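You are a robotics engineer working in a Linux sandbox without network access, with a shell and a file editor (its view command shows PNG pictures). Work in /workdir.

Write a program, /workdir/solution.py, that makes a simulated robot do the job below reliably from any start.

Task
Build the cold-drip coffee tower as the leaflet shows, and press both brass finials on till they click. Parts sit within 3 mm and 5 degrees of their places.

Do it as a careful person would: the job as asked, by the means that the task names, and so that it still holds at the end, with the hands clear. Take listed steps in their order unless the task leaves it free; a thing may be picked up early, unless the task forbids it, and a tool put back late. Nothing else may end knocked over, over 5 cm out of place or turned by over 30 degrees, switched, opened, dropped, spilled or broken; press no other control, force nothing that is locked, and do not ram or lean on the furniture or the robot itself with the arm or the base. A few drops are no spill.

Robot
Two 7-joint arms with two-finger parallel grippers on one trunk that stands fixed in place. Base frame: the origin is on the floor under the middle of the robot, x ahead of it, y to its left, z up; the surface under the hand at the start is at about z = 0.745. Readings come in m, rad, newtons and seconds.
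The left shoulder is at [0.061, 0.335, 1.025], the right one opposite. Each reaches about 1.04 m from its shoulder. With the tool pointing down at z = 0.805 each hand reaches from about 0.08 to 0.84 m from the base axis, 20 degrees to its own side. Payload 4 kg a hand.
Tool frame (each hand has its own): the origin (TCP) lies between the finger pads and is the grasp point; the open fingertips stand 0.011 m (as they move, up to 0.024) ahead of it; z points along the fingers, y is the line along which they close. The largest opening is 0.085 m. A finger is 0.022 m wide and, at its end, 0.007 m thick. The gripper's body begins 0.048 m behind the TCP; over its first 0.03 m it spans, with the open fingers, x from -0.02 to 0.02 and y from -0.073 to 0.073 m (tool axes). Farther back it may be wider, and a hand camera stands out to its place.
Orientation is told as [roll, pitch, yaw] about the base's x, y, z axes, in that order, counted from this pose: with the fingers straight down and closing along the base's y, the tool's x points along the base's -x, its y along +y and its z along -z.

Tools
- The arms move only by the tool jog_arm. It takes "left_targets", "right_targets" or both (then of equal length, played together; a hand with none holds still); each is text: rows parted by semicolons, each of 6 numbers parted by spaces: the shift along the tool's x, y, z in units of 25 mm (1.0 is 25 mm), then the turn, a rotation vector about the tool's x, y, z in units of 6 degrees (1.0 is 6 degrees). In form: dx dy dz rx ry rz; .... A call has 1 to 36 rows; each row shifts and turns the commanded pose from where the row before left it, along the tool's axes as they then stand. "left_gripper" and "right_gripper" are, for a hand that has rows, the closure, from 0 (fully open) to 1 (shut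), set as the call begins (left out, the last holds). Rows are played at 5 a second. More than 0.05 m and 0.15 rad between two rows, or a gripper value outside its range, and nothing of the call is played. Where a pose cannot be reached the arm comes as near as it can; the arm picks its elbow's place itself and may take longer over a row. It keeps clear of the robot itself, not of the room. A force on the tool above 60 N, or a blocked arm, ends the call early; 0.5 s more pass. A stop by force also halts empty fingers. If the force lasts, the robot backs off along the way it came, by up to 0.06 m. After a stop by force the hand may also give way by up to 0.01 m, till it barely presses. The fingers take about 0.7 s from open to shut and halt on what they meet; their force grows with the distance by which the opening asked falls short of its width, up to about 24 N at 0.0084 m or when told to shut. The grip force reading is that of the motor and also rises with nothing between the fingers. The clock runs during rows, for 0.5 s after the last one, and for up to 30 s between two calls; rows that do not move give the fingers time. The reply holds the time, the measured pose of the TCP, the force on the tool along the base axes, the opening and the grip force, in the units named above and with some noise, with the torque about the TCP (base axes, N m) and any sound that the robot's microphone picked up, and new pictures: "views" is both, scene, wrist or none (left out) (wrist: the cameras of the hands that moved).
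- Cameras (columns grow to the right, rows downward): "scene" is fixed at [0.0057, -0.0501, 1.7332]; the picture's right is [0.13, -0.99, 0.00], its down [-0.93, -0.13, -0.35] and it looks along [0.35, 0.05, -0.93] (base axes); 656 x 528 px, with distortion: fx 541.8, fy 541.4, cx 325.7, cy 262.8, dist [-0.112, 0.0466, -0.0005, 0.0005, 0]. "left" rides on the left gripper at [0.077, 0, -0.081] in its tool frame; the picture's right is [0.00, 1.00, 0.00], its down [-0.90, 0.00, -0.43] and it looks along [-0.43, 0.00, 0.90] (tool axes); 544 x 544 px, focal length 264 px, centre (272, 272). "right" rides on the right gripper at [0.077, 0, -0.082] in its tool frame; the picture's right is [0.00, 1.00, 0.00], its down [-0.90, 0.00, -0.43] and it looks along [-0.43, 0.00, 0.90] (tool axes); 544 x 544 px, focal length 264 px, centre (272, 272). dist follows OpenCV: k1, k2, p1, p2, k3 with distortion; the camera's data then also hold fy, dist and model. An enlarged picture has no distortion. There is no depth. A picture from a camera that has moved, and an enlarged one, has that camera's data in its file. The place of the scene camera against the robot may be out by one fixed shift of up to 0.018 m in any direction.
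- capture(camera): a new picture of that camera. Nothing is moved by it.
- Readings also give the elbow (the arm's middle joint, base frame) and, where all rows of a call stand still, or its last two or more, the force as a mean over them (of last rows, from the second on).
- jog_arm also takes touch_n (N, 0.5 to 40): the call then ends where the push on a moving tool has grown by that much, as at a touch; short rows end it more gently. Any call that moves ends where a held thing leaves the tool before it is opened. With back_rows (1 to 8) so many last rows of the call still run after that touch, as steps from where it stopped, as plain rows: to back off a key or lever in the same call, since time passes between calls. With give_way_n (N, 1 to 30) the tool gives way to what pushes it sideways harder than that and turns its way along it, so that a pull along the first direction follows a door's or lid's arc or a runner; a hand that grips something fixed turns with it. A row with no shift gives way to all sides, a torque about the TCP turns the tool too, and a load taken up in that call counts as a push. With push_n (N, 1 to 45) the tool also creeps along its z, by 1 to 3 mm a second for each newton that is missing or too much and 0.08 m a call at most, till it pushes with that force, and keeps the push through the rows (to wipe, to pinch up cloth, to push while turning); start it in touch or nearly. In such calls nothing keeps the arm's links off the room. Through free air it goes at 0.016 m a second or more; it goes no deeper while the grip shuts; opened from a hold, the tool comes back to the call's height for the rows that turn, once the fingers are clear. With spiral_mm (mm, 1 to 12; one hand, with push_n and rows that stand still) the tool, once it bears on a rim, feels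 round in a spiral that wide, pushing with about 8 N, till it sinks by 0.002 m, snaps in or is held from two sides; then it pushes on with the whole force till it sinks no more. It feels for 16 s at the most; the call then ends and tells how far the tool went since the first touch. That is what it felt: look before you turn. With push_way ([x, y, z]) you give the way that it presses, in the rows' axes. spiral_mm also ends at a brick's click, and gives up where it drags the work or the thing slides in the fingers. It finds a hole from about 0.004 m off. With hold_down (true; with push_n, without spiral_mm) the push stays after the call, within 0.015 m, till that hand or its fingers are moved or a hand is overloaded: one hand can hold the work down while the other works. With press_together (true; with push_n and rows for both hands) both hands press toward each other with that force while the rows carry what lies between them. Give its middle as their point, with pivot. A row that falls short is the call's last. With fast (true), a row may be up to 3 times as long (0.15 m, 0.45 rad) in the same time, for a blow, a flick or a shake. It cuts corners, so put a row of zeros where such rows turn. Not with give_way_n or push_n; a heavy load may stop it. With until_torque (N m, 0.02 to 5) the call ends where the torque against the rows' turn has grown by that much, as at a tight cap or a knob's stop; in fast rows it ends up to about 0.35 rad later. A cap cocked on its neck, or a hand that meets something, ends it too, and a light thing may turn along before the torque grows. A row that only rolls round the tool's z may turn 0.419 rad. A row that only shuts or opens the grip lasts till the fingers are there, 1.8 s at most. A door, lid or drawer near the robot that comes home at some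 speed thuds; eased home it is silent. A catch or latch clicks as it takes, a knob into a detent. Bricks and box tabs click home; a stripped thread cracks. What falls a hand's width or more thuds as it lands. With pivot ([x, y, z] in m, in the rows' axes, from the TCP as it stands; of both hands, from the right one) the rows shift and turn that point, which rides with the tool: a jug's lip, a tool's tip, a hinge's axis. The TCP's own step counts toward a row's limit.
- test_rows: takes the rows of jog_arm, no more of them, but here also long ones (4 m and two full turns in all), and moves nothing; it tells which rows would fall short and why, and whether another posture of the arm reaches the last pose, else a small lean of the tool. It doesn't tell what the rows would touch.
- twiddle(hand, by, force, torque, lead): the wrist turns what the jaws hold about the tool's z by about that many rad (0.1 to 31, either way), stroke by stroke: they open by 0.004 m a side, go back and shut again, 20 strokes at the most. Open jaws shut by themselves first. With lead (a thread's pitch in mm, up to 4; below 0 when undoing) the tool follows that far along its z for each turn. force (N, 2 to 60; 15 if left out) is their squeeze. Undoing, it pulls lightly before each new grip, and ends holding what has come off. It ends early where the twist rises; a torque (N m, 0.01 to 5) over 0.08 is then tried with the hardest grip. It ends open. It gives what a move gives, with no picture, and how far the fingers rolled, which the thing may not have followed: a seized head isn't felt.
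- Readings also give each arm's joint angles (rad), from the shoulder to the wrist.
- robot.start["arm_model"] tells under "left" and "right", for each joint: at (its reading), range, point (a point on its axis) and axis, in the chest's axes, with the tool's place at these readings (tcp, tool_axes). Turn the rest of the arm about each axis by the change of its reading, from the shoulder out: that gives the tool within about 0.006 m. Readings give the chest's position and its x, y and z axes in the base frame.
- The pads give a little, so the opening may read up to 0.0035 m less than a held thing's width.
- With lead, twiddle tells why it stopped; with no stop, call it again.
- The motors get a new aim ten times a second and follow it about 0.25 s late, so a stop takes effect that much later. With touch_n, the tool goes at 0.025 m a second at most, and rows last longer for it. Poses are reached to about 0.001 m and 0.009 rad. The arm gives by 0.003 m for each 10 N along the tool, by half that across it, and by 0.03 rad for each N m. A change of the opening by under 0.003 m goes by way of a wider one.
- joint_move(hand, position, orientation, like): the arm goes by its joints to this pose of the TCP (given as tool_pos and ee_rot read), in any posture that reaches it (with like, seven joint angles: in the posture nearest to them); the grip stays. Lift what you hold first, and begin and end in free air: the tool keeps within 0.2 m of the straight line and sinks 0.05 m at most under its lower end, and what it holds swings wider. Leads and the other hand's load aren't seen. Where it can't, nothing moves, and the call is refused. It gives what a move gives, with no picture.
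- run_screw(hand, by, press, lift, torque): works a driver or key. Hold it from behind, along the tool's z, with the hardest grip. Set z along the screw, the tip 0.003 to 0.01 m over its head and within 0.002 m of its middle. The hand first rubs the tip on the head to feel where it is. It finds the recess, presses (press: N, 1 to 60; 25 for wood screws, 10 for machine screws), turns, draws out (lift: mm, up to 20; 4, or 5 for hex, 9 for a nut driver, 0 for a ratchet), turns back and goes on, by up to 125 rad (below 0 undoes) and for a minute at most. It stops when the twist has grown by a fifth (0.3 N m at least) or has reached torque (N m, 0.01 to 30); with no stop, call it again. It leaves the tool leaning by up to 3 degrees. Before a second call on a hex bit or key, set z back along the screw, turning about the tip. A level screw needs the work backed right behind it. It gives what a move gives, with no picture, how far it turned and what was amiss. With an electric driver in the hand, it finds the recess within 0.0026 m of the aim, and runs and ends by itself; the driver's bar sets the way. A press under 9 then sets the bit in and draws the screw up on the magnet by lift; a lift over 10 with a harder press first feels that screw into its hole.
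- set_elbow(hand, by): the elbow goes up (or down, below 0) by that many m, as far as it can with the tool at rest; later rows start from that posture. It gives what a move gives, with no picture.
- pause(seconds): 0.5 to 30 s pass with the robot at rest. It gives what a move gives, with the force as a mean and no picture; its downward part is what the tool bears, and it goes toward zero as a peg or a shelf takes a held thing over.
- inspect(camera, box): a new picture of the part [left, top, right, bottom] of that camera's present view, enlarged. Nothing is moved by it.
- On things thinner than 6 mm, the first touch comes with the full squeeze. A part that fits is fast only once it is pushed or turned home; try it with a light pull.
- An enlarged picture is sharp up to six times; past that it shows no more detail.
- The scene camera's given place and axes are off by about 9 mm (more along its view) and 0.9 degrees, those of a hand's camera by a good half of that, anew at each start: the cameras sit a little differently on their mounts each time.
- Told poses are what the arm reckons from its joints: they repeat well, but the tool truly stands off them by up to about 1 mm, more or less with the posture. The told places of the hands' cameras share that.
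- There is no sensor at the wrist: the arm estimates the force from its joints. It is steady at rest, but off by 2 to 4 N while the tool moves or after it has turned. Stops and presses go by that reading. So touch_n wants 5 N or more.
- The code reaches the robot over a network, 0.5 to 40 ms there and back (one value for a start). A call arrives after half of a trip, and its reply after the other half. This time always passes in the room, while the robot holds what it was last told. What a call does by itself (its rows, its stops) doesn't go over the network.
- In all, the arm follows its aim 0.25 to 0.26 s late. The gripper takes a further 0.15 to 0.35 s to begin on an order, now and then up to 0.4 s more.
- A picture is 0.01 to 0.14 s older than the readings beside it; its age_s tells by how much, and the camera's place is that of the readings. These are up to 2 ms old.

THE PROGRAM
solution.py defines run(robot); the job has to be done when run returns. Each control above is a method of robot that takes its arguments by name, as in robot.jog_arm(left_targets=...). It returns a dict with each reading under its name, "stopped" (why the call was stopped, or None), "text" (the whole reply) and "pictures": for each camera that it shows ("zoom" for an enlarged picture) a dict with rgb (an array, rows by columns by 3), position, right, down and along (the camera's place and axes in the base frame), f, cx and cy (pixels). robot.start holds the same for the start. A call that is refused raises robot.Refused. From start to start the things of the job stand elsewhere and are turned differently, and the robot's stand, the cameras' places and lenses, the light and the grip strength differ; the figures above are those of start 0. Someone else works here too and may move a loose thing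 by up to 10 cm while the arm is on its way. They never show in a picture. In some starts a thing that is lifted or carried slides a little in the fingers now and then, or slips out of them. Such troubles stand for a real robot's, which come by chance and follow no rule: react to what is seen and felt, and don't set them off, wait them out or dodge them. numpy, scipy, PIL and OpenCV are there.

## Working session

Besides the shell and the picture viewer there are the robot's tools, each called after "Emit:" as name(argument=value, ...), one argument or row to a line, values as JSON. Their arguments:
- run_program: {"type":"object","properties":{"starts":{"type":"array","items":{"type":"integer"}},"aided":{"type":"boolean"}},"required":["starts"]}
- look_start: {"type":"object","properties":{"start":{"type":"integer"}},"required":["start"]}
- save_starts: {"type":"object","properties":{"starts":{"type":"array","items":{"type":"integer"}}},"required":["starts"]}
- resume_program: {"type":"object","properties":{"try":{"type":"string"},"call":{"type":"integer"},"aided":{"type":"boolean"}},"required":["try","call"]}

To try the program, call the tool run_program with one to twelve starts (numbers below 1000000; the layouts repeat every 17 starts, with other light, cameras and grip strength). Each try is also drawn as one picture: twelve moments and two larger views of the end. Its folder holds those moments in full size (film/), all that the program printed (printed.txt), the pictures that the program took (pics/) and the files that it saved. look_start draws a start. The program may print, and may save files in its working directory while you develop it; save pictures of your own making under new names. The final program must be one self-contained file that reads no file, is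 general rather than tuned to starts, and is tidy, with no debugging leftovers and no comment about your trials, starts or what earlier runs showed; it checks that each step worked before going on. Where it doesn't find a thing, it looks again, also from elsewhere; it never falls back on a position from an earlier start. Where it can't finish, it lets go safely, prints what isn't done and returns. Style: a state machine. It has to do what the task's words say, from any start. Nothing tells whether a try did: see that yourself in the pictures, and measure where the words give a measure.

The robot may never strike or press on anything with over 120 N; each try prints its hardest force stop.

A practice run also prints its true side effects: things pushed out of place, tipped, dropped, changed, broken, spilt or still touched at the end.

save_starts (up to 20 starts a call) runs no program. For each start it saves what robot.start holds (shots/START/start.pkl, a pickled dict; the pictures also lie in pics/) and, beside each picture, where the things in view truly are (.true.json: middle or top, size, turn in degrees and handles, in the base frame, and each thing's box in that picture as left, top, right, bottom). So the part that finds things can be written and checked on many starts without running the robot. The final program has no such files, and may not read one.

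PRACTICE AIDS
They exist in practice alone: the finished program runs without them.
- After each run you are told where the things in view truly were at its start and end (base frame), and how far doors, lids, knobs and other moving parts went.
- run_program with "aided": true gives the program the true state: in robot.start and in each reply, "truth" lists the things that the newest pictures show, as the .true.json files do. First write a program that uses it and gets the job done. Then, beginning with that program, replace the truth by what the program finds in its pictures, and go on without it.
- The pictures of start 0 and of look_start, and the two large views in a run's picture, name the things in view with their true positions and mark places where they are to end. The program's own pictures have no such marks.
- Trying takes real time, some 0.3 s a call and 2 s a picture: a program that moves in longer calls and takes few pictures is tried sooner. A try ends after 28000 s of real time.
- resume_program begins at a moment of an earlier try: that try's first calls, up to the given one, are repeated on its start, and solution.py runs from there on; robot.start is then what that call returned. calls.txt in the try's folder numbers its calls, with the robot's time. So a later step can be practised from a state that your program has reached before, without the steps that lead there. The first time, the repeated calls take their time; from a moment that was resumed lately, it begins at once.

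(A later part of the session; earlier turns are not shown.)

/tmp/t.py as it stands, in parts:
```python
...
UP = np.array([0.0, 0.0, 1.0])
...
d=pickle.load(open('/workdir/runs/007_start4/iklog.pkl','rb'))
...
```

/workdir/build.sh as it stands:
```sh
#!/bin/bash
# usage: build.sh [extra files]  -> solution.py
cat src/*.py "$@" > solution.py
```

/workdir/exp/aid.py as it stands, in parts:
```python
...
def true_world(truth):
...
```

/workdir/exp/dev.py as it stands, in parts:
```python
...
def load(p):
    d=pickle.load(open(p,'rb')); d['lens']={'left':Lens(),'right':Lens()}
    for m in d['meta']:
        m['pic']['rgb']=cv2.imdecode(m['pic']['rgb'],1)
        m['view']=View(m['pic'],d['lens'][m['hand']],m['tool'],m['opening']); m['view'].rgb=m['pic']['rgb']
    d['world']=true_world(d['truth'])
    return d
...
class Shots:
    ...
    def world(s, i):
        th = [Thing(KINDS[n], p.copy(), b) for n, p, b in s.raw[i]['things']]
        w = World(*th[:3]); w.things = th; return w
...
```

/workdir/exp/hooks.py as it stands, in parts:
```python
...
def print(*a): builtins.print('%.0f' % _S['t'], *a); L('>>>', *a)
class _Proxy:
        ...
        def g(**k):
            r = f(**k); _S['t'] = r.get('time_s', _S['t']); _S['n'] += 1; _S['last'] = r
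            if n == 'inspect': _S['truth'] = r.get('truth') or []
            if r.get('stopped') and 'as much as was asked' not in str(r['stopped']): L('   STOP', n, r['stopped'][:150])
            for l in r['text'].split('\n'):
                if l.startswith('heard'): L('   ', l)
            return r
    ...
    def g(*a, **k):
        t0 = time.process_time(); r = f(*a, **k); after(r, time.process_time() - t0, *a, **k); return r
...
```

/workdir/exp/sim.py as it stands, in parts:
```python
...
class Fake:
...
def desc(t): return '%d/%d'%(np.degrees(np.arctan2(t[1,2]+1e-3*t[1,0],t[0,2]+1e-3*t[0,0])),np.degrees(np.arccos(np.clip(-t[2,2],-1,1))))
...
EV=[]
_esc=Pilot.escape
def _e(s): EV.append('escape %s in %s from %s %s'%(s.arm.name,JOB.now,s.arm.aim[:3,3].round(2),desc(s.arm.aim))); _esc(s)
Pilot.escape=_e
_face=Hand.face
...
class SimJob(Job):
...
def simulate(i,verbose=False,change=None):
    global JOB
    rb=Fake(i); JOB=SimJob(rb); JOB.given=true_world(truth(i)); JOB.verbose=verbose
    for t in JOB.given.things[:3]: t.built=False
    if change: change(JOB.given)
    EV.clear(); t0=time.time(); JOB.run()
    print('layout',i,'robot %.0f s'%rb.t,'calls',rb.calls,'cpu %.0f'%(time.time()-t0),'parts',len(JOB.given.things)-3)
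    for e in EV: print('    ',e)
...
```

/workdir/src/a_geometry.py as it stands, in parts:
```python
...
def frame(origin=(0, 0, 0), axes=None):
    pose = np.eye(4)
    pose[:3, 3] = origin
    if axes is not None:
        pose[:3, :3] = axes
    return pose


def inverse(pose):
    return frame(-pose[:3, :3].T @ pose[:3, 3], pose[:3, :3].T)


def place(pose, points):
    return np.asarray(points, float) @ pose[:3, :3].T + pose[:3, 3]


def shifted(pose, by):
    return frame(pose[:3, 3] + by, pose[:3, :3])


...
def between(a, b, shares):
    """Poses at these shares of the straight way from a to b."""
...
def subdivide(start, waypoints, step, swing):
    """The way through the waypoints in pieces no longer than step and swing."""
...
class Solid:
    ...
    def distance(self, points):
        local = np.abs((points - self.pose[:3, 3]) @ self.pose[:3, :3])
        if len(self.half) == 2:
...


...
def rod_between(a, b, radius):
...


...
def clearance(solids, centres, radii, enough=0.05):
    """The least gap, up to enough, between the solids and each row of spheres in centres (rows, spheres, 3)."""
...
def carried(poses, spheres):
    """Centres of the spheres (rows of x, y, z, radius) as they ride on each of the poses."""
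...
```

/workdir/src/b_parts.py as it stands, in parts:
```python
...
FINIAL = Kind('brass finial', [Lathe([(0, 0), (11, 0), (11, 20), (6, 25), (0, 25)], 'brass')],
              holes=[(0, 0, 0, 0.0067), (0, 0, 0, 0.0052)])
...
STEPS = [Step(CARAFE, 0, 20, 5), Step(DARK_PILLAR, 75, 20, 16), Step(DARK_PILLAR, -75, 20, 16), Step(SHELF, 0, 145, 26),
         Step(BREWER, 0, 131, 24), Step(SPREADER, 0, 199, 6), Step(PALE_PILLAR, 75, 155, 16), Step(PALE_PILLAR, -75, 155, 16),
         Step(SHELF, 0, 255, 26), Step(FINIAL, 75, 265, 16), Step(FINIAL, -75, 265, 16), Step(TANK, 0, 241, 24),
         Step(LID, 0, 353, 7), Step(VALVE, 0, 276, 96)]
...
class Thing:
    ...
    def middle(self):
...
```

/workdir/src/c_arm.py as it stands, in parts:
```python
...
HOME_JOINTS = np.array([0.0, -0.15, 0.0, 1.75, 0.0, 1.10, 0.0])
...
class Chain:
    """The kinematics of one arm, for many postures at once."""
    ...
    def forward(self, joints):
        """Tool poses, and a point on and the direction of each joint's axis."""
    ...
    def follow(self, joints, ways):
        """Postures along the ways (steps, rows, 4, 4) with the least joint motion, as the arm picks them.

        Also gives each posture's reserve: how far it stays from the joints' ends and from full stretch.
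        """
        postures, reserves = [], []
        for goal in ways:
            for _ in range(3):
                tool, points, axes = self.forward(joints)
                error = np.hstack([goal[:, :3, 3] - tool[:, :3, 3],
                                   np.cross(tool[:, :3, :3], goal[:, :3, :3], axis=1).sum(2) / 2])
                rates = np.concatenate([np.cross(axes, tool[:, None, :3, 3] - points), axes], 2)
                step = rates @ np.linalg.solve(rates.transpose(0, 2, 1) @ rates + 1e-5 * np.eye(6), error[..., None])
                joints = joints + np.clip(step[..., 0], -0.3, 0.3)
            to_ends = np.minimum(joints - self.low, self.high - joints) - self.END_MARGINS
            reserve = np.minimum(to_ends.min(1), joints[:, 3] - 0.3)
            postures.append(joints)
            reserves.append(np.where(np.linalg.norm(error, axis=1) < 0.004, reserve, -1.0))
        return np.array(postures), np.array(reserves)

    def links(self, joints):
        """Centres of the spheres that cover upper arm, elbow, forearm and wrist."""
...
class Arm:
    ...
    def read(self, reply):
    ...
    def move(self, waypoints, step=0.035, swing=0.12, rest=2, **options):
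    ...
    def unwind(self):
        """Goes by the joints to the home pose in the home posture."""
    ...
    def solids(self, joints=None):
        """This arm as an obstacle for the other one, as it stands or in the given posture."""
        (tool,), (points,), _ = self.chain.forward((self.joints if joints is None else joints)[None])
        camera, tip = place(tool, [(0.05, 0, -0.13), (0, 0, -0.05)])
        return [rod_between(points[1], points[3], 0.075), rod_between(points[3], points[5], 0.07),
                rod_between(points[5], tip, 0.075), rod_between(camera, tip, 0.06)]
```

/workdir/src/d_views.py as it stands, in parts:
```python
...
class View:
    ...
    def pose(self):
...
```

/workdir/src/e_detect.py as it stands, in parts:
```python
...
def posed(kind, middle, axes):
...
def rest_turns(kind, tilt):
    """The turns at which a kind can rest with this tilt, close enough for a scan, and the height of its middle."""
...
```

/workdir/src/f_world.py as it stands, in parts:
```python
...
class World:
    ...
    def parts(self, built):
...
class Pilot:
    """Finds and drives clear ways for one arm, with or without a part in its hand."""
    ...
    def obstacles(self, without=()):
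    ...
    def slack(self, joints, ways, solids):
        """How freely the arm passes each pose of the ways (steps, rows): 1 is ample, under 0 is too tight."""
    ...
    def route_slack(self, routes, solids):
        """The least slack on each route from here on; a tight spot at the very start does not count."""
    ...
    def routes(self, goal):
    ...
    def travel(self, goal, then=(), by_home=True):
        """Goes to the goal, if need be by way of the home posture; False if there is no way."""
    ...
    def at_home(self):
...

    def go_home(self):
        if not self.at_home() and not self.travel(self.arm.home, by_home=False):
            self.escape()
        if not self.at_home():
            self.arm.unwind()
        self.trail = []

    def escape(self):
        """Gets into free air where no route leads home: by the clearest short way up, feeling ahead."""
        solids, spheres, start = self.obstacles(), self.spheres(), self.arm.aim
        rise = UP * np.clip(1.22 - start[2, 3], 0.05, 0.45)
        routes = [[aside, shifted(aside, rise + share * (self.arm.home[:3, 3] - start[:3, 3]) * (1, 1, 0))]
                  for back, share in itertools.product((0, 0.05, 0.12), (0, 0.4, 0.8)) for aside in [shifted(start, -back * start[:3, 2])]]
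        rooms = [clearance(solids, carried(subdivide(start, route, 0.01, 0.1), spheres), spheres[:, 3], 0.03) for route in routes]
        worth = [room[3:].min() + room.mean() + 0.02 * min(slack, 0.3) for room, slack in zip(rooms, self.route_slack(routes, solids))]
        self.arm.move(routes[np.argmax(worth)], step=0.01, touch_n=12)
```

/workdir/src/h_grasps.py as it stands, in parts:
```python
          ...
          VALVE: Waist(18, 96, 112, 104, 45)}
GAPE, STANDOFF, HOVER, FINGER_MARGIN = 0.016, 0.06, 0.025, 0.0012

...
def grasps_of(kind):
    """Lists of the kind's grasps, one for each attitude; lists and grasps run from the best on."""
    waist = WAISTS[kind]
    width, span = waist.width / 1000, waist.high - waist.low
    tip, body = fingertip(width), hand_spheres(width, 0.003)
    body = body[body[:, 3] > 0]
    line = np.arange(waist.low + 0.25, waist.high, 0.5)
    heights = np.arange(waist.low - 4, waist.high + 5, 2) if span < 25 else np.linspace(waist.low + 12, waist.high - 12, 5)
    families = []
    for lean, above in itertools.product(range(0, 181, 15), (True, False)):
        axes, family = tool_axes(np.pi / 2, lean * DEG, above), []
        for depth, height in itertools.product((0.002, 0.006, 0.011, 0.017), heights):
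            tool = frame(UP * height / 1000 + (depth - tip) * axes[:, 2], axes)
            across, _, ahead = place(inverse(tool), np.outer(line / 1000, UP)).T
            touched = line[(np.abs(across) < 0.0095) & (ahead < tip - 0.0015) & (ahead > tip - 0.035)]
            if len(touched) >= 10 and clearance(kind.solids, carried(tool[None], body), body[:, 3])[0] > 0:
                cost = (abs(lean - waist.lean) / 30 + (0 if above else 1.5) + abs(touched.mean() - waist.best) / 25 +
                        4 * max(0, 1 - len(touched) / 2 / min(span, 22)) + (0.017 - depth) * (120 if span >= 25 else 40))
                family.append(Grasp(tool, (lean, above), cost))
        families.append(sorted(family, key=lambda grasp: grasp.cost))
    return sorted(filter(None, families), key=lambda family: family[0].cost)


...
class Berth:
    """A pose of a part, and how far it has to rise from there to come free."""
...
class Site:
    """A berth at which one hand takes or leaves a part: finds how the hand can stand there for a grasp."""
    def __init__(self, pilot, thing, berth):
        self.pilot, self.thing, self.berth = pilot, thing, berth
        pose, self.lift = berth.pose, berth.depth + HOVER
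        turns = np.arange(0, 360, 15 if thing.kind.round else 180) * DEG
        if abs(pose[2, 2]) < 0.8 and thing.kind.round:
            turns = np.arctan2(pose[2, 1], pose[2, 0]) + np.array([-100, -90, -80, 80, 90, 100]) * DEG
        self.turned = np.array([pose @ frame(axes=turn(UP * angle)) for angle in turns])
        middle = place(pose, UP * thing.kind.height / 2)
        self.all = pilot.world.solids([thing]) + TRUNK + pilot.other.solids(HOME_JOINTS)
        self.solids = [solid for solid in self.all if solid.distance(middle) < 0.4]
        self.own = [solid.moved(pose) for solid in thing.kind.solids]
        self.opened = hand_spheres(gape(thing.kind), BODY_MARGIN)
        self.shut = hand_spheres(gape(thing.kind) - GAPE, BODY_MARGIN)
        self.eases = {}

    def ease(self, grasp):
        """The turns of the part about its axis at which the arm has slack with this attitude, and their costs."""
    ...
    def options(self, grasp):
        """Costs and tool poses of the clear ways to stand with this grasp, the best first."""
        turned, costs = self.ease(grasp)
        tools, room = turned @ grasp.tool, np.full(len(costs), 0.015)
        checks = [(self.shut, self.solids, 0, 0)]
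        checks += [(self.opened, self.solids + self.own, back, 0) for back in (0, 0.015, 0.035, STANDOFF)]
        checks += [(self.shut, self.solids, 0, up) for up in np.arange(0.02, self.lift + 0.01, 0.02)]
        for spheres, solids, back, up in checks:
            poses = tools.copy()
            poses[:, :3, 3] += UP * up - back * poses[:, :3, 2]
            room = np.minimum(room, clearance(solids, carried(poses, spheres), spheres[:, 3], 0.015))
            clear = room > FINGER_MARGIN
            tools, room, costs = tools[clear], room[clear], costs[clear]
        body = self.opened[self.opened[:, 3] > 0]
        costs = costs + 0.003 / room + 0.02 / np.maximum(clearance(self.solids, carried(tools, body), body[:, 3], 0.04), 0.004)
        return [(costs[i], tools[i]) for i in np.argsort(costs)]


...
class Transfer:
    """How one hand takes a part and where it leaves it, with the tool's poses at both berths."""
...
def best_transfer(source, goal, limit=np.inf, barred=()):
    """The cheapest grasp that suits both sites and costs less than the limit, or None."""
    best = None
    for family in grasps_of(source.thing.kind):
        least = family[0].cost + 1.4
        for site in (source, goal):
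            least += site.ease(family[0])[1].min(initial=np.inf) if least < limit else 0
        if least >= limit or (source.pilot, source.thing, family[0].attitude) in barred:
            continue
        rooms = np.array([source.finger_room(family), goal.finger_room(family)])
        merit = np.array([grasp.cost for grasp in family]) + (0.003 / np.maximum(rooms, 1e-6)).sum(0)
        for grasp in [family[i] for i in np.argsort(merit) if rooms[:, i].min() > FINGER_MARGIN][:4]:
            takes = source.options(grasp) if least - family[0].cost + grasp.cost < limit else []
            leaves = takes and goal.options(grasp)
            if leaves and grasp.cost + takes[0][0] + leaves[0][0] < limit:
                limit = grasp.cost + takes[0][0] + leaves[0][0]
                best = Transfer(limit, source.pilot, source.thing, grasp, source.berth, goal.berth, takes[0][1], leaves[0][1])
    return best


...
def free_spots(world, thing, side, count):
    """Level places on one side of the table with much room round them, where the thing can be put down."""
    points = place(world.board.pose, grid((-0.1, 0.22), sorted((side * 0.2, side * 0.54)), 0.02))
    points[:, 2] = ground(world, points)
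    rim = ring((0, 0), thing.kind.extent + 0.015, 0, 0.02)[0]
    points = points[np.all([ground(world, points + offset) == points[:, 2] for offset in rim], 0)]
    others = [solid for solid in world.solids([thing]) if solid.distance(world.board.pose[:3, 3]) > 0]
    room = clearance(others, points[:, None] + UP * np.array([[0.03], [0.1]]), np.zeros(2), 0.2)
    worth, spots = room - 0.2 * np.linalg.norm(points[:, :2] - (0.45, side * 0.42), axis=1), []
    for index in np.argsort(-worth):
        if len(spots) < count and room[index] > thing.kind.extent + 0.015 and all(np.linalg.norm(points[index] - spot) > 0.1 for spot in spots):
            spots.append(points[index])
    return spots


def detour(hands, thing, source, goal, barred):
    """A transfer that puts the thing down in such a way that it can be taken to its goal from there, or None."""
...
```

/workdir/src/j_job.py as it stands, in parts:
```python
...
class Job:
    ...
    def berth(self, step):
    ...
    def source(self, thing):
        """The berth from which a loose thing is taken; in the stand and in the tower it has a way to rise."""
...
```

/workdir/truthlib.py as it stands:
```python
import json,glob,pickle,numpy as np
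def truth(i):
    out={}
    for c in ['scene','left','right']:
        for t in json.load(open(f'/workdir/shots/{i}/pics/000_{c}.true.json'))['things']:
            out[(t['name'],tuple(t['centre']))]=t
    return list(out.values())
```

```bash
cd /workdir && cat > /tmp/a.py <<'EOF'
import sys; L=[int(x) for x in sys.argv[1:]]; sys.argv=['x']; __name__='m'
exec(open('/workdir/exp/sim.py').read())
class Stop(Exception): pass
def dbg(s):
    print('state',JOB.now,s.arm.name,'joints',s.arm.joints,'aim',s.arm.aim[:3,3],desc(s.arm.aim),'trail',len(s.trail),'load',s.load and s.load.kind.name)
    print(' limits',s.arm.chain.low,s.arm.chain.high)
    solids,spheres=s.obstacles(),s.spheres()
    for r in s.routes(s.arm.home)[::3]+s.routes(s.arm.home)[-1:]:
        way=subdivide(s.arm.aim,[s.arm.aim]+r,0.035,0.14)
        room=clearance(solids,carried(way,spheres),spheres[:,3],0.04)
        q,res=s.arm.chain.follow(s.arm.joints[None],way[:,None])
        lr=clearance(solids,s.arm.chain.links(q[:,0]),Chain.LINK_RADII,0.15)
        sl=s.slack(s.arm.joints[None],way[:,None],solids)[:,0]
        print('  n',len(way),'room %.3f@%d'%(room.min(),room.argmin()),'res %.2f@%d'%(res.min(),res.argmin()),'link %.3f@%d'%(lr.min(),lr.argmin()),'slack %.2f@%d'%(sl.min(),sl.argmin()),q[res.argmin(),0])
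    raise Stop
Pilot.escape=dbg
for i in L:
    try: simulate(i)
    except Stop: pass
EOF
export OMP_NUM_THREADS=1; timeout 280 python3 /tmp/a.py 0 16 > /tmp/o1 2>&1 & timeout 280 python3 /tmp/a.py 9 11 > /tmp/o2 2>&1; wait; cat /tmp/o1 /tmp/o2
```

```text
state overlook right joints [ 0.94  0.73 -0.56  1.74 -1.91 -1.3   0.77] aim [0.4  0.06 0.91] -14/45 trail 5 load None
 limits [-3.05 -2.2  -3.05  0.03 -3.05 -2.04 -3.05] [3.05 2.2  3.05 2.53 3.05 2.04 3.05]
  n 15 room 0.020@2 res -0.40@14 link 0.092@14 slack -0.90@14 [-0.08 -0.15 -0.07  1.75 -3.16 -1.1   3.16]
  n 21 room 0.040@0 res -0.42@20 link 0.084@7 slack -0.93@20 [-0.15 -0.15 -0.13  1.75 -3.17 -1.1   3.17]
  n 22 room 0.040@0 res -0.35@21 link 0.073@8 slack -0.78@21 [ 0.16 -0.16  0.13  1.75 -3.11 -1.1   3.1 ]
  n 27 room 0.040@0 res -0.35@20 link 0.073@8 slack -0.78@20 [ 0.16 -0.16  0.13  1.75 -3.11 -1.1   3.1 ]
  n 25 room 0.040@0 res -0.38@22 link 0.075@9 slack -0.84@22 [ 0.05 -0.14  0.04  1.55 -3.13 -1.29  3.13]
  n 26 room 0.040@0 res -0.38@21 link 0.075@9 slack -0.84@21 [ 0.05 -0.14  0.04  1.55 -3.13 -1.29  3.13]
  n 25 room 0.040@0 res -0.33@24 link 0.060@15 slack -0.74@24 [ 0.24 -0.16  0.19  1.76 -3.09 -1.1   3.08]
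  n 29 room 0.040@0 res -0.40@28 link 0.056@17 slack -0.89@28 [-0.05 -0.15 -0.05  1.75 -3.15 -1.1   3.15]
  n 29 room 0.040@0 res -0.38@28 link 0.046@18 slack -0.84@28 [ 0.04 -0.15  0.03  1.75 -3.13 -1.1   3.13]
  n 30 room 0.040@0 res -0.38@24 link 0.021@11 slack -0.84@24 [ 0.05 -0.09  0.04  1.24 -3.13 -1.55  3.13]
  n 29 room 0.040@0 res -0.41@26 link 0.021@11 slack -0.90@26 [-0.08 -0.17 -0.06  1.59 -3.16 -1.28  3.16]
  n 36 room 0.040@0 res -2.06@35 link -0.023@15 slack -4.58@35 [ 0.67  1.1  -0.53 -1.76 -1.24 -2.29  4.48]
  n 36 room 0.040@0 res -1.00@15 link -0.055@15 slack -2.22@15 [ 1.64  0.89 -0.22 -0.14 -1.45 -2.27  2.42]
  n 37 room 0.040@0 res -1.00@15 link -0.055@15 slack -2.22@15 [ 1.64  0.89 -0.22 -0.14 -1.45 -2.27  2.42]
  n 39 room 0.002@18 res 0.38@9 link 0.092@32 slack 0.67@32 [ 0.36  0.43 -0.67  2.1  -1.25 -0.39  1.23]
state overlook right joints [-0.21  1.76 -1.85  1.09  0.82  1.61  1.41] aim [ 0.48 -0.01  0.85] 134/60 trail 14 load None
 limits [-3.05 -2.2  -3.05  0.03 -3.05 -2.04 -3.05] [3.05 2.2  3.05 2.53 3.05 2.04 3.05]
  n 19 room 0.005@0 res 0.29@0 link -0.119@10 slack -1.44@10 [-0.21  1.76 -1.85  1.09  0.82  1.61  1.41]
  n 34 room 0.005@0 res 0.09@9 link -0.030@18 slack -0.55@18 [-0.07  1.29 -2.02  0.72  0.57  1.9   1.17]
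  n 29 room 0.005@0 res -0.12@9 link -0.088@19 slack -1.13@19 [-0.02  1.25 -1.99  0.41  0.62  2.11  1.32]
  n 34 room 0.005@0 res -0.12@9 link -0.088@19 slack -1.13@19 [-0.02  1.25 -1.99  0.41  0.62  2.11  1.32]
  n 33 room 0.005@0 res -0.04@11 link -0.062@21 slack -0.87@21 [ 0.02  1.17 -2.02  0.48  0.56  2.03  1.16]
  n 34 room 0.005@0 res -0.04@11 link -0.062@21 slack -0.87@21 [ 0.02  1.17 -2.02  0.48  0.56  2.03  1.16]
  n 33 room 0.005@0 res -1.00@11 link -0.075@21 slack -2.22@11 [ 0.15  1.07 -2.03 -0.    0.67  2.32  1.4 ]
  n 36 room 0.005@0 res -2.07@35 link 0.089@0 slack -4.59@35 [ 0.66  1.11 -0.52 -1.77  1.9   2.3   1.35]
  n 37 room 0.005@0 res -2.07@36 link 0.089@0 slack -4.59@36 [ 0.63  1.12 -0.5  -1.77  1.89  2.34  1.37]
  n 37 room 0.005@0 res -2.07@36 link 0.089@0 slack -4.59@36 [ 0.72  1.08 -0.56 -1.77  1.92  2.23  1.31]
  n 42 room 0.005@0 res -1.00@11 link -0.014@41 slack -2.22@11 [ 0.17  1.05 -2.07 -0.01  0.66  2.33  1.38]
  n 48 room 0.005@0 res -2.07@47 link 0.089@0 slack -4.60@47 [ 0.94  0.95 -0.71 -1.77  2.02  1.95  1.18]
  n 43 room 0.005@0 res -2.07@42 link 0.089@0 slack -4.59@42 [ 0.79  1.04 -0.61 -1.77  1.95  2.14  1.27]
  n 44 room 0.005@0 res -2.07@43 link 0.089@0 slack -4.59@43 [ 0.78  1.04 -0.6  -1.77  1.95  2.15  1.28]
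  n 94 room 0.005@0 res -1.00@13 link 0.067@92 slack -2.22@13 [ 0.18  0.88 -1.16  1.83  1.25  0.05 -0.33]
state carry right joints [ 1.11  0.68  0.32  1.78  1.88  0.1  -2.26] aim [0.54 0.14 0.9 ] 29/45 trail 4 load long dark pillar
 limits [-3.05 -2.2  -3.05  0.03 -3.05 -2.04 -3.05] [3.05 2.2  3.05 2.53 3.05 2.04 3.05]
  n 17 room -0.015@5 res 0.01@16 link 0.003@6 slack -0.22@6 [ 1.98  0.31  2.39  1.77  2.74 -1.2  -2.68]
  n 24 room 0.020@0 res -1.00@1 link -0.029@6 slack -2.22@1 [ 1.37  0.7   0.73  1.77  1.89 -0.16 -2.38]
  n 23 room 0.020@0 res -1.00@1 link -0.045@7 slack -2.22@1 [ 1.39  0.69  0.74  1.79  1.85 -0.15 -2.34]
  n 28 room 0.020@0 res -1.00@1 link -0.045@7 slack -2.22@1 [ 1.39  0.69  0.74  1.79  1.85 -0.15 -2.34]
  n 28 room 0.020@0 res -1.00@1 link -0.029@6 slack -2.22@1 [ 1.37  0.7   0.73  1.77  1.89 -0.16 -2.37]
  n 29 room 0.020@0 res -1.00@1 link -0.029@6 slack -2.22@1 [ 1.37  0.7   0.73  1.77  1.89 -0.16 -2.37]
  n 27 room 0.020@0 res -1.00@1 link -0.043@7 slack -2.22@1 [ 1.38  0.69  0.74  1.79  1.86 -0.15 -2.34]
  n 32 room 0.020@0 res -1.00@1 link -0.029@6 slack -2.22@1 [ 1.38  0.7   0.74  1.77  1.89 -0.16 -2.38]
  n 32 room 0.020@0 res -1.00@1 link -0.029@6 slack -2.22@1 [ 1.38  0.7   0.74  1.77  1.89 -0.16 -2.38]
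  n 32 room 0.020@0 res -1.00@1 link -0.040@7 slack -2.22@1 [ 1.38  0.69  0.74  1.78  1.88 -0.15 -2.37]
  n 32 room 0.020@0 res -1.00@1 link -0.040@7 slack -2.22@1 [ 1.38  0.69  0.74  1.78  1.88 -0.15 -2.37]
  n 38 room 0.020@0 res -1.00@1 link -0.029@6 slack -2.22@1 [ 1.38  0.7   0.75  1.77  1.89 -0.17 -2.38]
  n 37 room 0.020@0 res -1.00@1 link -0.038@6 slack -2.22@1 [ 1.38  0.69  0.74  1.78  1.89 -0.16 -2.38]
  n 38 room 0.020@0 res -1.00@1 link -0.038@6 slack -2.22@1 [ 1.38  0.69  0.74  1.78  1.89 -0.16 -2.38]
  n 27 room 0.020@0 res -1.00@1 link -0.046@6 slack -2.22@1 [ 1.39  0.69  0.75  1.8   1.78 -0.15 -2.27]
state overlook right joints [ 1.01  1.   -0.12  1.48 -2.04 -1.4   0.62] aim [ 0.51 -0.04  0.85] -45/59 trail 10 load None
 limits [-3.05 -2.2  -3.05  0.03 -3.05 -2.04 -3.05] [3.05 2.2  3.05 2.53 3.05 2.04 3.05]
  n 14 room 0.005@2 res -0.34@13 link 0.084@7 slack -0.75@13 [ 0.22 -0.16  0.18  1.76 -3.09 -1.1   3.09]
  n 24 room 0.023@0 res -0.36@22 link 0.040@9 slack -0.81@22 [ 0.11 -0.15  0.09  1.75 -3.12 -1.1   3.11]
  n 21 room 0.023@0 res -0.29@20 link 0.016@9 slack -0.64@20 [ 0.42 -0.17  0.34  1.76 -3.04 -1.1   3.04]
  n 26 room 0.023@0 res -0.29@19 link 0.016@9 slack -0.64@19 [ 0.42 -0.17  0.34  1.76 -3.04 -1.1   3.04]
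  n 24 room 0.023@0 res -0.31@21 link 0.035@11 slack -0.68@21 [ 0.37 -0.16  0.29  1.56 -3.06 -1.29  3.06]
  n 25 room 0.023@0 res -0.31@20 link 0.035@11 slack -0.68@20 [ 0.37 -0.16  0.29  1.56 -3.06 -1.29  3.06]
  n 25 room 0.023@0 res -0.26@24 link 0.004@11 slack -0.57@24 [ 0.53 -0.18  0.42  1.76 -3.01 -1.11  3.01]
  n 28 room 0.023@0 res -0.34@22 link 0.034@12 slack -0.76@22 [ 0.3  -0.1   0.25  1.25 -3.1  -1.55  3.1 ]
  n 28 room 0.023@0 res -0.29@27 link 0.034@12 slack -0.65@27 [ 0.4  -0.17  0.32  1.76 -3.05 -1.1   3.05]
  n 30 room 0.023@0 res -0.33@24 link -0.007@13 slack -0.74@24 [ 0.36 -0.1   0.3   1.25 -3.09 -1.55  3.1 ]
  n 32 room 0.023@0 res -0.35@31 link -0.007@13 slack -0.77@31 [ 0.18 -0.16  0.14  1.75 -3.1  -1.1   3.1 ]
  n 38 room 0.023@0 res -2.05@37 link -0.034@16 slack -4.54@37 [-0.2   1.24  0.16 -1.75 -1.85 -3.4   4.59]
  n 35 room 0.023@0 res -2.06@34 link -0.050@15 slack -4.57@34 [ 0.34  1.22 -0.27 -1.76 -1.32 -2.71  4.69]
  n 36 room 0.023@0 res -2.06@35 link -0.050@15 slack -4.57@35 [ 0.33  1.22 -0.26 -1.76 -1.33 -2.73  4.7 ]
  n 90 room 0.023@0 res -1.00@16 link 0.064@27 slack -2.22@16 [ 0.38  0.51 -0.51  1.99 -1.38 -0.09  1.41]
```

```bash
cd /workdir && python3 - <<'EOF'
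def sub(f, a, b):
    s=open(f).read(); assert s.count(a)==1, (f,a,s.count(a)); open(f,'w').write(s.replace(a,b))
sub('src/c_arm.py','''            reserve = np.minimum(to_ends.min(1), joints[:, 3] - 0.3)
''','''            sines, cosines = np.sin(joints.T), np.cos(joints.T)
            to_locks = np.hypot([sines[5], sines[1], sines[1]], [cosines[4], cosines[2], sines[5]]) - 0.2
            reserve = np.min([to_ends.min(1), to_locks.min(0), joints[:, 3] - 0.3], 0)
''')
sub('src/c_arm.py',"how far it stays from the joints' ends and from full stretch.","how far it stays from the joints' ends, from singular postures\n        and from full stretch.")
s=open('src/f_world.py').read()
a=s.index('    def go_home'); 
s=s[:a]+'''    def go_home(self):
        if not self.at_home() and not self.travel(self.arm.home, by_home=False):
            self.escape()
        if not self.at_home():
            self.arm.unwind()
        self.trail = []

    def unwinding_room(self, joints, solids, spheres):
        """The least room that hand and arm have on the way by the joints from this posture to the home posture."""
        chain = self.arm.chain
        postures = joints + np.linspace(0, 1, 16)[:, None] * (HOME_JOINTS - joints)
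        tools = chain.forward(postures)[0]
        stray = np.linalg.norm(tools[:, :3, 3] - between(tools[0], tools[-1], np.linspace(0, 1, 16))[:, :3, 3], axis=1)
        return min(clearance(solids, carried(tools, spheres), spheres[:, 3], 0.12).min(),
                   clearance(solids, chain.links(postures), chain.LINK_RADII, 0.12).min() + 0.04,
                   0.25 - stray.max(), tools[:, 2, 3].min() - tools[[0, -1], 2, 3].min() + 0.12)

    def escape(self):
        """Where no route leads home: gets into free air, from where the arm can go on by its joints."""
        solids, spheres, start, home = self.obstacles(), self.spheres(), self.arm.aim, self.arm.home
        routes = []
        for back, height, share, twist in itertools.product((0, 0.06, 0.14), (1.05, 1.2), (0, 0.5, 1), (0, 0.5)):
            aside = shifted(start, -back * start[:3, 2])
            high = shifted(aside, UP * max(0.04, height - aside[2, 3]))
            end = frame(high[:3, 3] + share * (home[:3, 3] - high[:3, 3]), between(start, home, [twist])[0, :3, :3])
            routes.append([aside, between(aside, high, [0.6])[0], end])
        rooms, worth = [], []
        for route, slack in zip(routes, self.route_slack(routes, solids)):
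            way = subdivide(start, route, 0.02, 0.12)
            rooms.append(clearance(solids, carried(way, spheres), spheres[:, 3], 0.03)[2:].min())
            onward = self.unwinding_room(self.arm.chain.follow(self.arm.joints[None], way[:, None])[0][-1, 0], solids, spheres)
            worth.append(min(rooms[-1] / 0.02, 0.3 + 2 * slack, onward / 0.07, 1) + 0.1 * slack + onward)
        best = np.argmax(worth)
        self.arm.move(routes[best], **({} if worth[best] > 0.7 else {'step': 0.01, 'touch_n': 12}))
'''
open('src/f_world.py','w').write(s)
sub('exp/sim.py',"; _esc(s)\n","; _esc(s); EV.append('   onward %.3f'%s.unwinding_room(s.arm.joints,s.obstacles(),s.spheres()))\n")
EOF
cat >> exp/sim.py <<'EOF'
def staged(i,upto):
    """a job at layout i with the first steps built, arms at home"""
    global JOB
    rb=Fake(i); JOB=j=SimJob(rb); j.world=true_world(truth(i)); j.now='x'
    for t in j.world.things[:3]: t.built=False
    for h in j.hands: h.world=j.world; h.arm.unwind()
    for st in STEPS[:upto]:
        t=[t for t in j.world.parts(False) if t.kind is st.kind][0]; t.pose=j.berth(st).pose; t.built=True; j.done[st]=t
    return j
EOF
cat > /tmp/a.py <<'EOF'
import sys; sys.argv=['x']; __name__='m'
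exec(open('/workdir/exp/sim.py').read())
for i,n in ((13,9),(14,9),(16,11)):
    j=staged(i,n); st=STEPS[n]; w=j.world
    for t in [t for t in w.parts(False) if t.kind is st.kind]:
        print(i,t.kind.name,'in board frame',place(inverse(w.board.pose),t.middle())*1000,'axis',t.pose[:3,2], 'near',sorted((round(min(s.distance(t.middle()) for s in o.solids())*1000),o.kind.name) for o in w.things if o is not t)[:4])
        for h in j.hands:
            a,b=Site(h,t,j.source(t)),Site(h,t,j.berth(st))
            print('  ',h.arm.name,'source',[(f[0].attitude,round(min([o[0][0]+g.cost for g in f for o in [a.options(g)] if o],default=-1),1)) for f in grasps_of(t.kind) if len(a.ease(f[0])[1]) and any(a.options(g) for g in f)])
            print('  ',h.arm.name,'goal',[f[0].attitude for f in grasps_of(t.kind) if len(b.ease(f[0])[1]) and any(b.options(g) for g in f)])
EOF
OMP_NUM_THREADS=1 timeout 500 python3 /tmp/a.py | sed 's/np.float64//g; s/True/T/g; s/False/F/g'
```

```text
13 brass finial in board frame [186. -72.  12.] axis [-0. -0. -1.] near [(36, 'parts board'), (62, 'leaflet'), (66, 'slate foot'), (116, 'long dark pillar')]
   left source [((135, T), (8.5)), ((150, T), (8.2)), ((120, F), (13.7)), ((165, T), (9.2)), ((135, F), (10.0)), ((180, T), (10.0)), ((150, F), (9.5)), ((165, F), (10.7)), ((180, F), (11.5))]
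   left goal [(30, T), (15, T), (45, T), (0, T), (60, T), (30, F), (75, T), (15, F), (45, F), (90, T), (0, F), (60, F), (75, F), (90, F), (105, F)]
   right source [((135, T), (6.1)), ((150, T), (6.0)), ((120, F), (8.6)), ((165, T), (6.9)), ((135, F), (7.4)), ((180, T), (8.6)), ((150, F), (7.5)), ((165, F), (8.4)), ((180, F), (10.1))]
   right goal [(30, T), (15, T), (45, T), (0, T), (60, T), (30, F), (75, T), (15, F), (45, F), (0, F), (60, F), (75, F)]
13 brass finial in board frame [ 167. -265.   12.] axis [0. 0. 1.] near [(17, 'parts board'), (145, 'tall water tank'), (156, 'tank lid'), (167, 'slate foot')]
   left source []
   left goal [(30, T), (15, T), (45, T), (0, T), (60, T), (30, F), (75, T), (15, F), (45, F), (90, T), (0, F), (60, F), (75, F), (90, F), (105, F)]
   right source [((30, T), (5.0)), ((15, T), (4.0)), ((0, T), (4.1)), ((30, F), (5.2)), ((15, F), (6.0)), ((0, F), (5.6))]
   right goal [(30, T), (15, T), (45, T), (0, T), (60, T), (30, F), (75, T), (15, F), (45, F), (0, F), (60, F), (75, F)]
14 brass finial in board frame [172. -16.  12.] axis [0. 0. 1.] near [(22, 'parts board'), (52, 'slate foot'), (61, 'leaflet'), (86, 'carafe')]
   left source [((15, T), (10.2)), ((15, F), (8.9))]
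   left goal [(30, T), (15, T), (45, T), (0, T), (60, T), (30, F), (75, T), (15, F), (45, F), (0, F), (60, F), (75, F), (90, F), (105, F)]
   right source [((30, T), (5.4)), ((15, T), (7.5)), ((45, T), (5.5)), ((30, F), (6.9)), ((15, F), (8.8)), ((45, F), (7.2))]
   right goal [(30, T), (15, T), (45, T), (0, T), (60, T), (30, F), (75, T), (15, F), (45, F), (0, F), (60, F), (75, F)]
14 brass finial in board frame [-133. -277.   24.] axis [0. 0. 1.] near [(12, 'parts board'), (32, 'drip valve rod'), (110, 'tall water tank'), (217, 'slate foot')]
   left source []
   left goal [(30, T), (15, T), (45, T), (0, T), (60, T), (30, F), (75, T), (15, F), (45, F), (0, F), (60, F), (75, F), (90, F), (105, F)]
   right source []
   right goal [(30, T), (15, T), (45, T), (0, T), (60, T), (30, F), (75, T), (15, F), (45, F), (0, F), (60, F), (75, F)]
16 tall water tank in board frame [  -5. -478.   30.] axis [ 0.09 -1.    0.  ] near [(102, 'tank lid'), (129, 'parts board'), (208, 'drip valve rod'), (373, 'slate foot')]
   left source [((135, T), (11.4)), ((150, T), (16.5)), ((135, F), (14.6))]
   left goal [(60, T), (75, T), (45, T), (60, F), (30, T), (75, F), (45, F), (15, T), (0, T), (90, F), (30, F), (15, F), (0, F)]
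   right source [((90, T), (3.1)), ((105, T), (3.9)), ((120, T), (4.8)), ((90, F), (4.6)), ((135, T), (7.9)), ((105, F), (5.4)), ((120, F), (6.3)), ((135, F), (9.3))]
   right goal [(60, T), (75, T), (45, T), (60, F), (90, T), (30, T), (75, F), (45, F), (15, T), (0, T), (90, F), (30, F), (15, F), (0, F)]
```

```bash
cd /workdir && cat > /tmp/a.py <<'EOF'
import sys; sys.argv=['x']; __name__='m'
exec(open('/workdir/exp/sim.py').read())
j=staged(16,11); st=STEPS[11]; w=j.world; h=j.hands[1]
t=[t for t in w.parts(False) if t.kind is st.kind][0]
a,b=Site(h,t,j.source(t)),Site(h,t,j.berth(st))
for f in grasps_of(t.kind):
    if f[0].attitude[0]==90: print(f[0].attitude,[(round(g.tool[2,3]*1000),len(a.options(g)),len(b.options(g))) for g in f])
t0=time.time(); d=detour(j.hands,t,j.source(t),j.berth(st),()); print('detour',d and d.cost,time.time()-t0, free_spots(w,t,-1,3), free_spots(w,t,1,3))
j=staged(13,9); st=STEPS[9]; w=j.world; h=j.hands[1]
t=[t for t in w.parts(False) if t.kind is st.kind and t.pose[2,2]<0][0]
spot=free_spots(w,t,-1,2); print(spot)
turns,height=rest_turns(FINIAL,90)
for ax in turns[::3]:
    s=Site(h,t,Berth(posed(FINIAL,spot[0]+UP*height,ax),0.005)); a=Site(h,t,j.source(t))
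    print(ax[:,2],[(f[0].attitude,sum(bool(s.options(g)) for g in f),sum(bool(s.options(g) and a.options(g)) for g in f)) for f in grasps_of(FINIAL) if len(s.ease(f[0])[1]) and any(s.options(g) for g in f)])
j=staged(14,9); w=j.world; h=j.hands[1]
t=min([t for t in w.parts(False) if t.kind is FINIAL],key=lambda t:t.pose[0,3]); a=Site(h,t,j.source(t)); print(t.pose[:3,3])
for f in grasps_of(FINIAL):
    if f[0].attitude[0]>60: continue
    ok=[desc(x@f[0].tool) for x in a.ease(f[0])[0]]
    a.eases[f[0].attitude]=(a.turned,np.zeros(len(a.turned)))
    print(f[0].attitude,'arm',[x.split('/')[0] for x in ok],'clear',sorted({desc(o[1]).split('/')[0] for g in f for o in a.options(g)}))
EOF
OMP_NUM_THREADS=1 timeout 500 python3 /tmp/a.py | sed "s/np.float64//g; s/True/T/g; s/False/F/g; s/'//g"
```

```text
(90, T) [(63, 3, 0), (78, 3, 0), (92, 3, 0), (48, 3, 0), (63, 3, 0), (78, 3, 0), (107, 2, 0), (92, 3, 0), (63, 3, 0), (48, 3, 0), (78, 3, 0), (63, 3, 0), (78, 3, 0), (92, 3, 0), (48, 3, 0), (107, 2, 1), (92, 3, 1), (48, 3, 0), (107, 2, 2), (107, 2, 2)]
(90, F) [(63, 3, 0), (78, 3, 0), (92, 3, 0), (48, 3, 0), (63, 3, 0), (78, 3, 0), (107, 3, 0), (92, 3, 0), (63, 3, 0), (48, 3, 0), (78, 3, 1), (63, 3, 0), (78, 3, 1), (92, 3, 1), (48, 3, 0), (107, 3, 0), (92, 3, 1), (48, 3, 0), (107, 3, 1), (107, 3, 1)]
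detour None 0.02327275276184082 [] []
[]Traceback (most recent call last):
  File "/tmp/a.py", line 14, in <module>
    s=Site(h,t,Berth(posed(FINIAL,spot[0]+UP*height,ax),0.005)); a=Site(h,t,j.source(t))
                                  ~~~~^^^
IndexError: list index out of range
```

```bash
cd /workdir && python3 - <<'EOF'
def sub(f, a, b):
    s=open(f).read(); assert s.count(a)==1, (f,a,s.count(a)); open(f,'w').write(s.replace(a,b))
f='src/h_grasps.py'
sub(f,"    others = [solid for solid in world.solids([thing]) if solid.distance(world.board.pose[:3, 3]) > 0]\n",
      "    others = [solid for solid in world.solids([thing]) if solid.distance(world.board.pose[:3, 3]) > 0.001]\n")
sub(f,"        self.eases = {}\n","        self.eases, self.stands = {}, {}\n")
sub(f,'''        turned, costs = self.ease(grasp)
        tools, room''','''        if grasp not in self.stands:
            self.stands[grasp] = self.find_options(grasp)
        return self.stands[grasp]

    def find_options(self, grasp):
        turned, costs = self.ease(grasp)
        tools, room''')
sub(f,'''            tools, room, costs = tools[clear], room[clear], costs[clear]
''','''            tools, room, costs = tools[clear], room[clear], costs[clear]
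            if not clear.any():
                return []
''')
sub(f,'''        for grasp in [family[i] for i in np.argsort(merit) if rooms[:, i].min() > FINGER_MARGIN][:4]:
            takes = source.options(grasp) if least - family[0].cost + grasp.cost < limit else []
            leaves = takes and goal.options(grasp)
            if leaves and grasp.cost + takes[0][0] + leaves[0][0] < limit:
                limit = grasp.cost + takes[0][0] + leaves[0][0]
                best = Transfer(limit, source.pilot, source.thing, grasp, source.berth, goal.berth, takes[0][1], leaves[0][1])
''','''        hopeful = (family[i] for i in np.argsort(merit)
                   if rooms[:, i].min() > FINGER_MARGIN and least - family[0].cost + family[i].cost < limit)
        for grasp in itertools.islice((grasp for grasp in hopeful if goal.options(grasp) and source.options(grasp)), 4):
            (taking, take), (leaving, leave) = source.options(grasp)[0], goal.options(grasp)[0]
            if grasp.cost + taking + leaving < limit:
                limit = grasp.cost + taking + leaving
                best = Transfer(limit, source.pilot, source.thing, grasp, source.berth, goal.berth, take, leave)
''')
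EOF
OMP_NUM_THREADS=1 timeout 500 python3 /tmp/a.py | sed "s/np.float64//g; s/True/T/g; s/False/F/g; s/'//g" | tail -n +3
```

```text
detour 3.9795239486218428 5.984084606170654 [array([ 0.47, -0.45,  0.74]), array([ 0.61, -0.43,  0.74]), array([ 0.36, -0.49,  0.74])] [array([0.43, 0.54, 0.74]), array([0.33, 0.52, 0.74]), array([0.53, 0.56, 0.74])]
[array([ 0.61, -0.53,  0.74]), array([ 0.51, -0.57,  0.74])]
[1. 0. 0.] [((75, T), 26, 0), ((90, T), 30, 0), ((105, T), 26, 0), ((120, T), 11, 0), ((90, F), 15, 0), ((105, F), 11, 0), ((135, F), 10, 5)]
[0. 1. 0.] [((45, T), 10, 0), ((60, T), 11, 0), ((75, T), 26, 0), ((45, F), 10, 0), ((90, T), 30, 0), ((60, F), 11, 0), ((75, F), 26, 0), ((90, F), 30, 0)]
[-1.  0.  0.] [((45, T), 10, 0), ((75, T), 11, 0), ((90, T), 15, 0), ((60, F), 11, 0), ((75, F), 26, 0), ((90, F), 30, 0), ((105, F), 26, 0)]
[-0. -1.  0.] [((90, T), 30, 0), ((105, T), 26, 0), ((120, T), 11, 0), ((135, T), 10, 5), ((90, F), 30, 0), ((105, F), 26, 0), ((120, F), 11, 5), ((135, F), 10, 5)]
[ 0.25 -0.3   0.76]
(30, T) arm [] clear [-17, -2, -32, 12, 27]
(15, T) arm [] clear [-17, -2, 12]
(45, T) arm [] clear [-17, -2, -32, 12, 27, 42]
(0, T) arm [] clear []
(60, T) arm [] clear [-17, -2, -32, 12, 27, 42]
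(30, F) arm [178, -167, -152, -107, -92, 117, 132, 147, 163] clear [-17, -2, -32, 12, 28]
(15, F) arm [178, -167, -152, -137, 147, 163] clear [-17, -2, 12]
(45, F) arm [178, -167, -92, -77, 87, 102, 117, 132, 147, 163] clear [-17, -2, -32, 12, 27, 42]
(0, F) arm [] clear []
(60, F) arm [178, -167, -92, -77, 132, 147, 163] clear []
```

```bash
cd /workdir && python3 - <<'EOF'
def sub(f, a, b):
    s=open(f).read(); assert s.count(a)==1, (f,a,s.count(a)); open(f,'w').write(s.replace(a,b))
f='src/h_grasps.py'
sub(f,"0.016, 0.06, 0.025, 0.0012","0.012, 0.06, 0.025, 0.0012")
sub(f,"itertools.product(range(0, 181, 15), (True, False))","itertools.product(np.arange(0, 181, 7.5).tolist(), (True, False))")
sub('src/c_arm.py',"rod_between(points[1], points[3], 0.075)","rod_between(points[1], points[3], 0.045)")
EOF
cat > /tmp/a.py <<'EOF'
import sys; sys.argv=['x']; __name__='m'
exec(open('/workdir/exp/sim.py').read())
j=staged(14,9); w=j.world; h=j.hands[0]
t=min([t for t in w.parts(False) if t.kind is FINIAL],key=lambda t:t.pose[0,3]); a=Site(h,t,j.source(t)); print(t.pose[:3,3])
for f in grasps_of(FINIAL):
    if f[0].attitude[0]>45: continue
    ok=[desc(x@f[0].tool).split('/')[0]+':%.1f'%c for x,c in zip(*a.ease(f[0]))]
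    a.eases[f[0].attitude]=(a.turned,np.zeros(len(a.turned)))
    print(f[0].attitude,'arm',ok,'clear',sorted({desc(o[1]).split('/')[0] for g in f for o in a.options(g)}))
EOF
OMP_NUM_THREADS=1 timeout 500 python3 /tmp/a.py | sed "s/np.float64//g; s/True/T/g; s/False/F/g; s/'//g"
```

```text
[ 0.25 -0.3   0.76]
(30.0, T) arm [-107:3.9, -92:2.7, -77:3.0, -62:3.4, -47:4.0] clear [-32]
(22.5, T) arm [-122:4.6, -107:3.4, -92:2.8, -77:2.7, -62:3.2, -47:4.4] clear [-17, -32]
(37.5, T) arm [-107:4.5, -92:2.5, -62:3.0, -47:4.1] clear [-32, 42]
(15.0, T) arm [-122:5.6, -107:4.4, -92:3.7, -77:3.3, -62:3.6, -47:4.4, -32:5.5] clear [-17, -2, 12]
(45.0, T) arm [-92:2.4, -62:3.9] clear [-32, 42]
(7.5, T) arm [-107:5.3, -92:4.7, -77:4.3, -62:4.1, -47:4.1, -32:4.5, -17:4.9, -2:5.1, 12:5.3, 27:5.2, 42:5.0, 57:4.7, 73:5.2] clear [-2]
(0.0, T) arm [-167:5.6, -152:5.6, -137:5.6, -122:5.6, -107:5.6, -92:5.6, -77:5.6, -62:5.6, -47:5.6, -32:5.6, -17:5.6, -2:5.6, 12:5.6, 27:5.6, 42:5.6, 57:5.6, 73:5.6] clear []
(30.0, F) arm [-107:3.9, -92:3.1] clear [-32]
(22.5, F) arm [-122:4.6, -107:3.4, -92:5.1] clear [-32]
(37.5, F) arm [-107:4.5, -92:2.5] clear [-32, 42]
(15.0, F) arm [-122:5.6, -107:4.4] clear [-17]
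(45.0, F) arm [-92:2.6, -77:2.1] clear [-32, 42]
(7.5, F) arm [-107:5.3, 12:5.3, 28:5.2, 42:5.0, 57:4.7, 73:5.2, 87:5.8] clear []
(0.0, F) arm [-2:5.6, 12:5.6, 27:5.6, 42:5.6, 57:5.6, 72:5.6, -167:5.6, -152:5.6, -137:5.6, -122:5.6, -107:5.6, -92:5.6, -77:5.6, -62:5.6, -47:5.6, -32:5.6, -17:5.6] clear []
```

```bash
cd /workdir && ./build.sh exp/hooks.py && export OMP_NUM_THREADS=1 && (nohup python3 -u exp/sim.py 13 14 16 4 9 0 11 > /tmp/o1 2>&1 &) ; echo started
```

```text
started
```

Emit:
run_program(
  starts=[17],
  aided=true,
)

```text
start 17: the program ran to its end; ended at 1098 s after 627 calls; force stops 0; side effects: none; picture: runs/014_start17/film.png
truly, at the start (base frame, m): carafe middle [0.507, 0.274, 0.807], turned 99.0 degrees; long dark pillar middle [0.49, 0.195, 0.832], turned -90.0 degrees; short pale pillar middle [0.49, -0.185, 0.82], turned -90.0 degrees; tower shelf middle [0.285, 0.1, 0.774], turned -90.0 degrees; long dark pillar middle [0.49, 0.135, 0.832], turned -90.0 degrees; short pale pillar middle [0.49, -0.245, 0.82], turned -90.0 degrees; tower shelf middle [0.285, -0.15, 0.774], turned -90.0 degrees; short brew cylinder middle [0.365, 0.334, 0.782], turned -126.0 degrees; drip spreader middle [0.371, 0.22, 0.77], turned -117.0 degrees; tall water tank middle [0.559, -0.095, 0.804], turned -85.0 degrees; tank lid middle [0.436, -0.343, 0.766], turned -31.0 degrees; drip valve rod middle [0.285, -0.315, 0.816], turned -90.0 degrees; brass finial middle [0.551, -0.257, 0.757], turned -1.0 degrees; brass finial middle [0.567, -0.297, 0.757], turned 166.0 degrees; slate foot middle [0.445, -0.025, 0.775], turned -90.0 degrees; beige parts board middle [0.385, -0.025, 0.8], turned -90.0 degrees
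truly, at the end (base frame, m): carafe middle [0.446, -0.025, 0.827], turned -125.0 degrees; long dark pillar middle [0.445, -0.1, 0.852], turned -90.0 degrees; short pale pillar middle [0.445, -0.1, 0.975], turned -120.0 degrees; tower shelf middle [0.445, -0.025, 0.907], turned -90.0 degrees; long dark pillar middle [0.445, 0.05, 0.852], turned 135.0 degrees; short pale pillar middle [0.445, 0.05, 0.975], turned -76.0 degrees; tower shelf middle [0.446, -0.025, 1.017], turned -90.0 degrees; short brew cylinder middle [0.444, -0.026, 0.925], turned 9.0 degrees; drip spreader middle [0.444, -0.026, 0.968], turned 3.0 degrees; tall water tank middle [0.446, -0.025, 1.057], turned -42.0 degrees; tank lid middle [0.447, -0.026, 1.119], turned -16.0 degrees; drip valve rod middle [0.446, -0.026, 1.09], turned -149.0 degrees; brass finial middle [0.445, -0.1, 1.035], turned 28.0 degrees; brass finial middle [0.445, 0.05, 1.035], turned 150.0 degrees; drip tower leaflet middle [0.715, 0.208, 0.878], turned -79.0 degrees
786 Setback: the tall water tank is no longer where it was
1098 The tower is built and both finials clicked.
```

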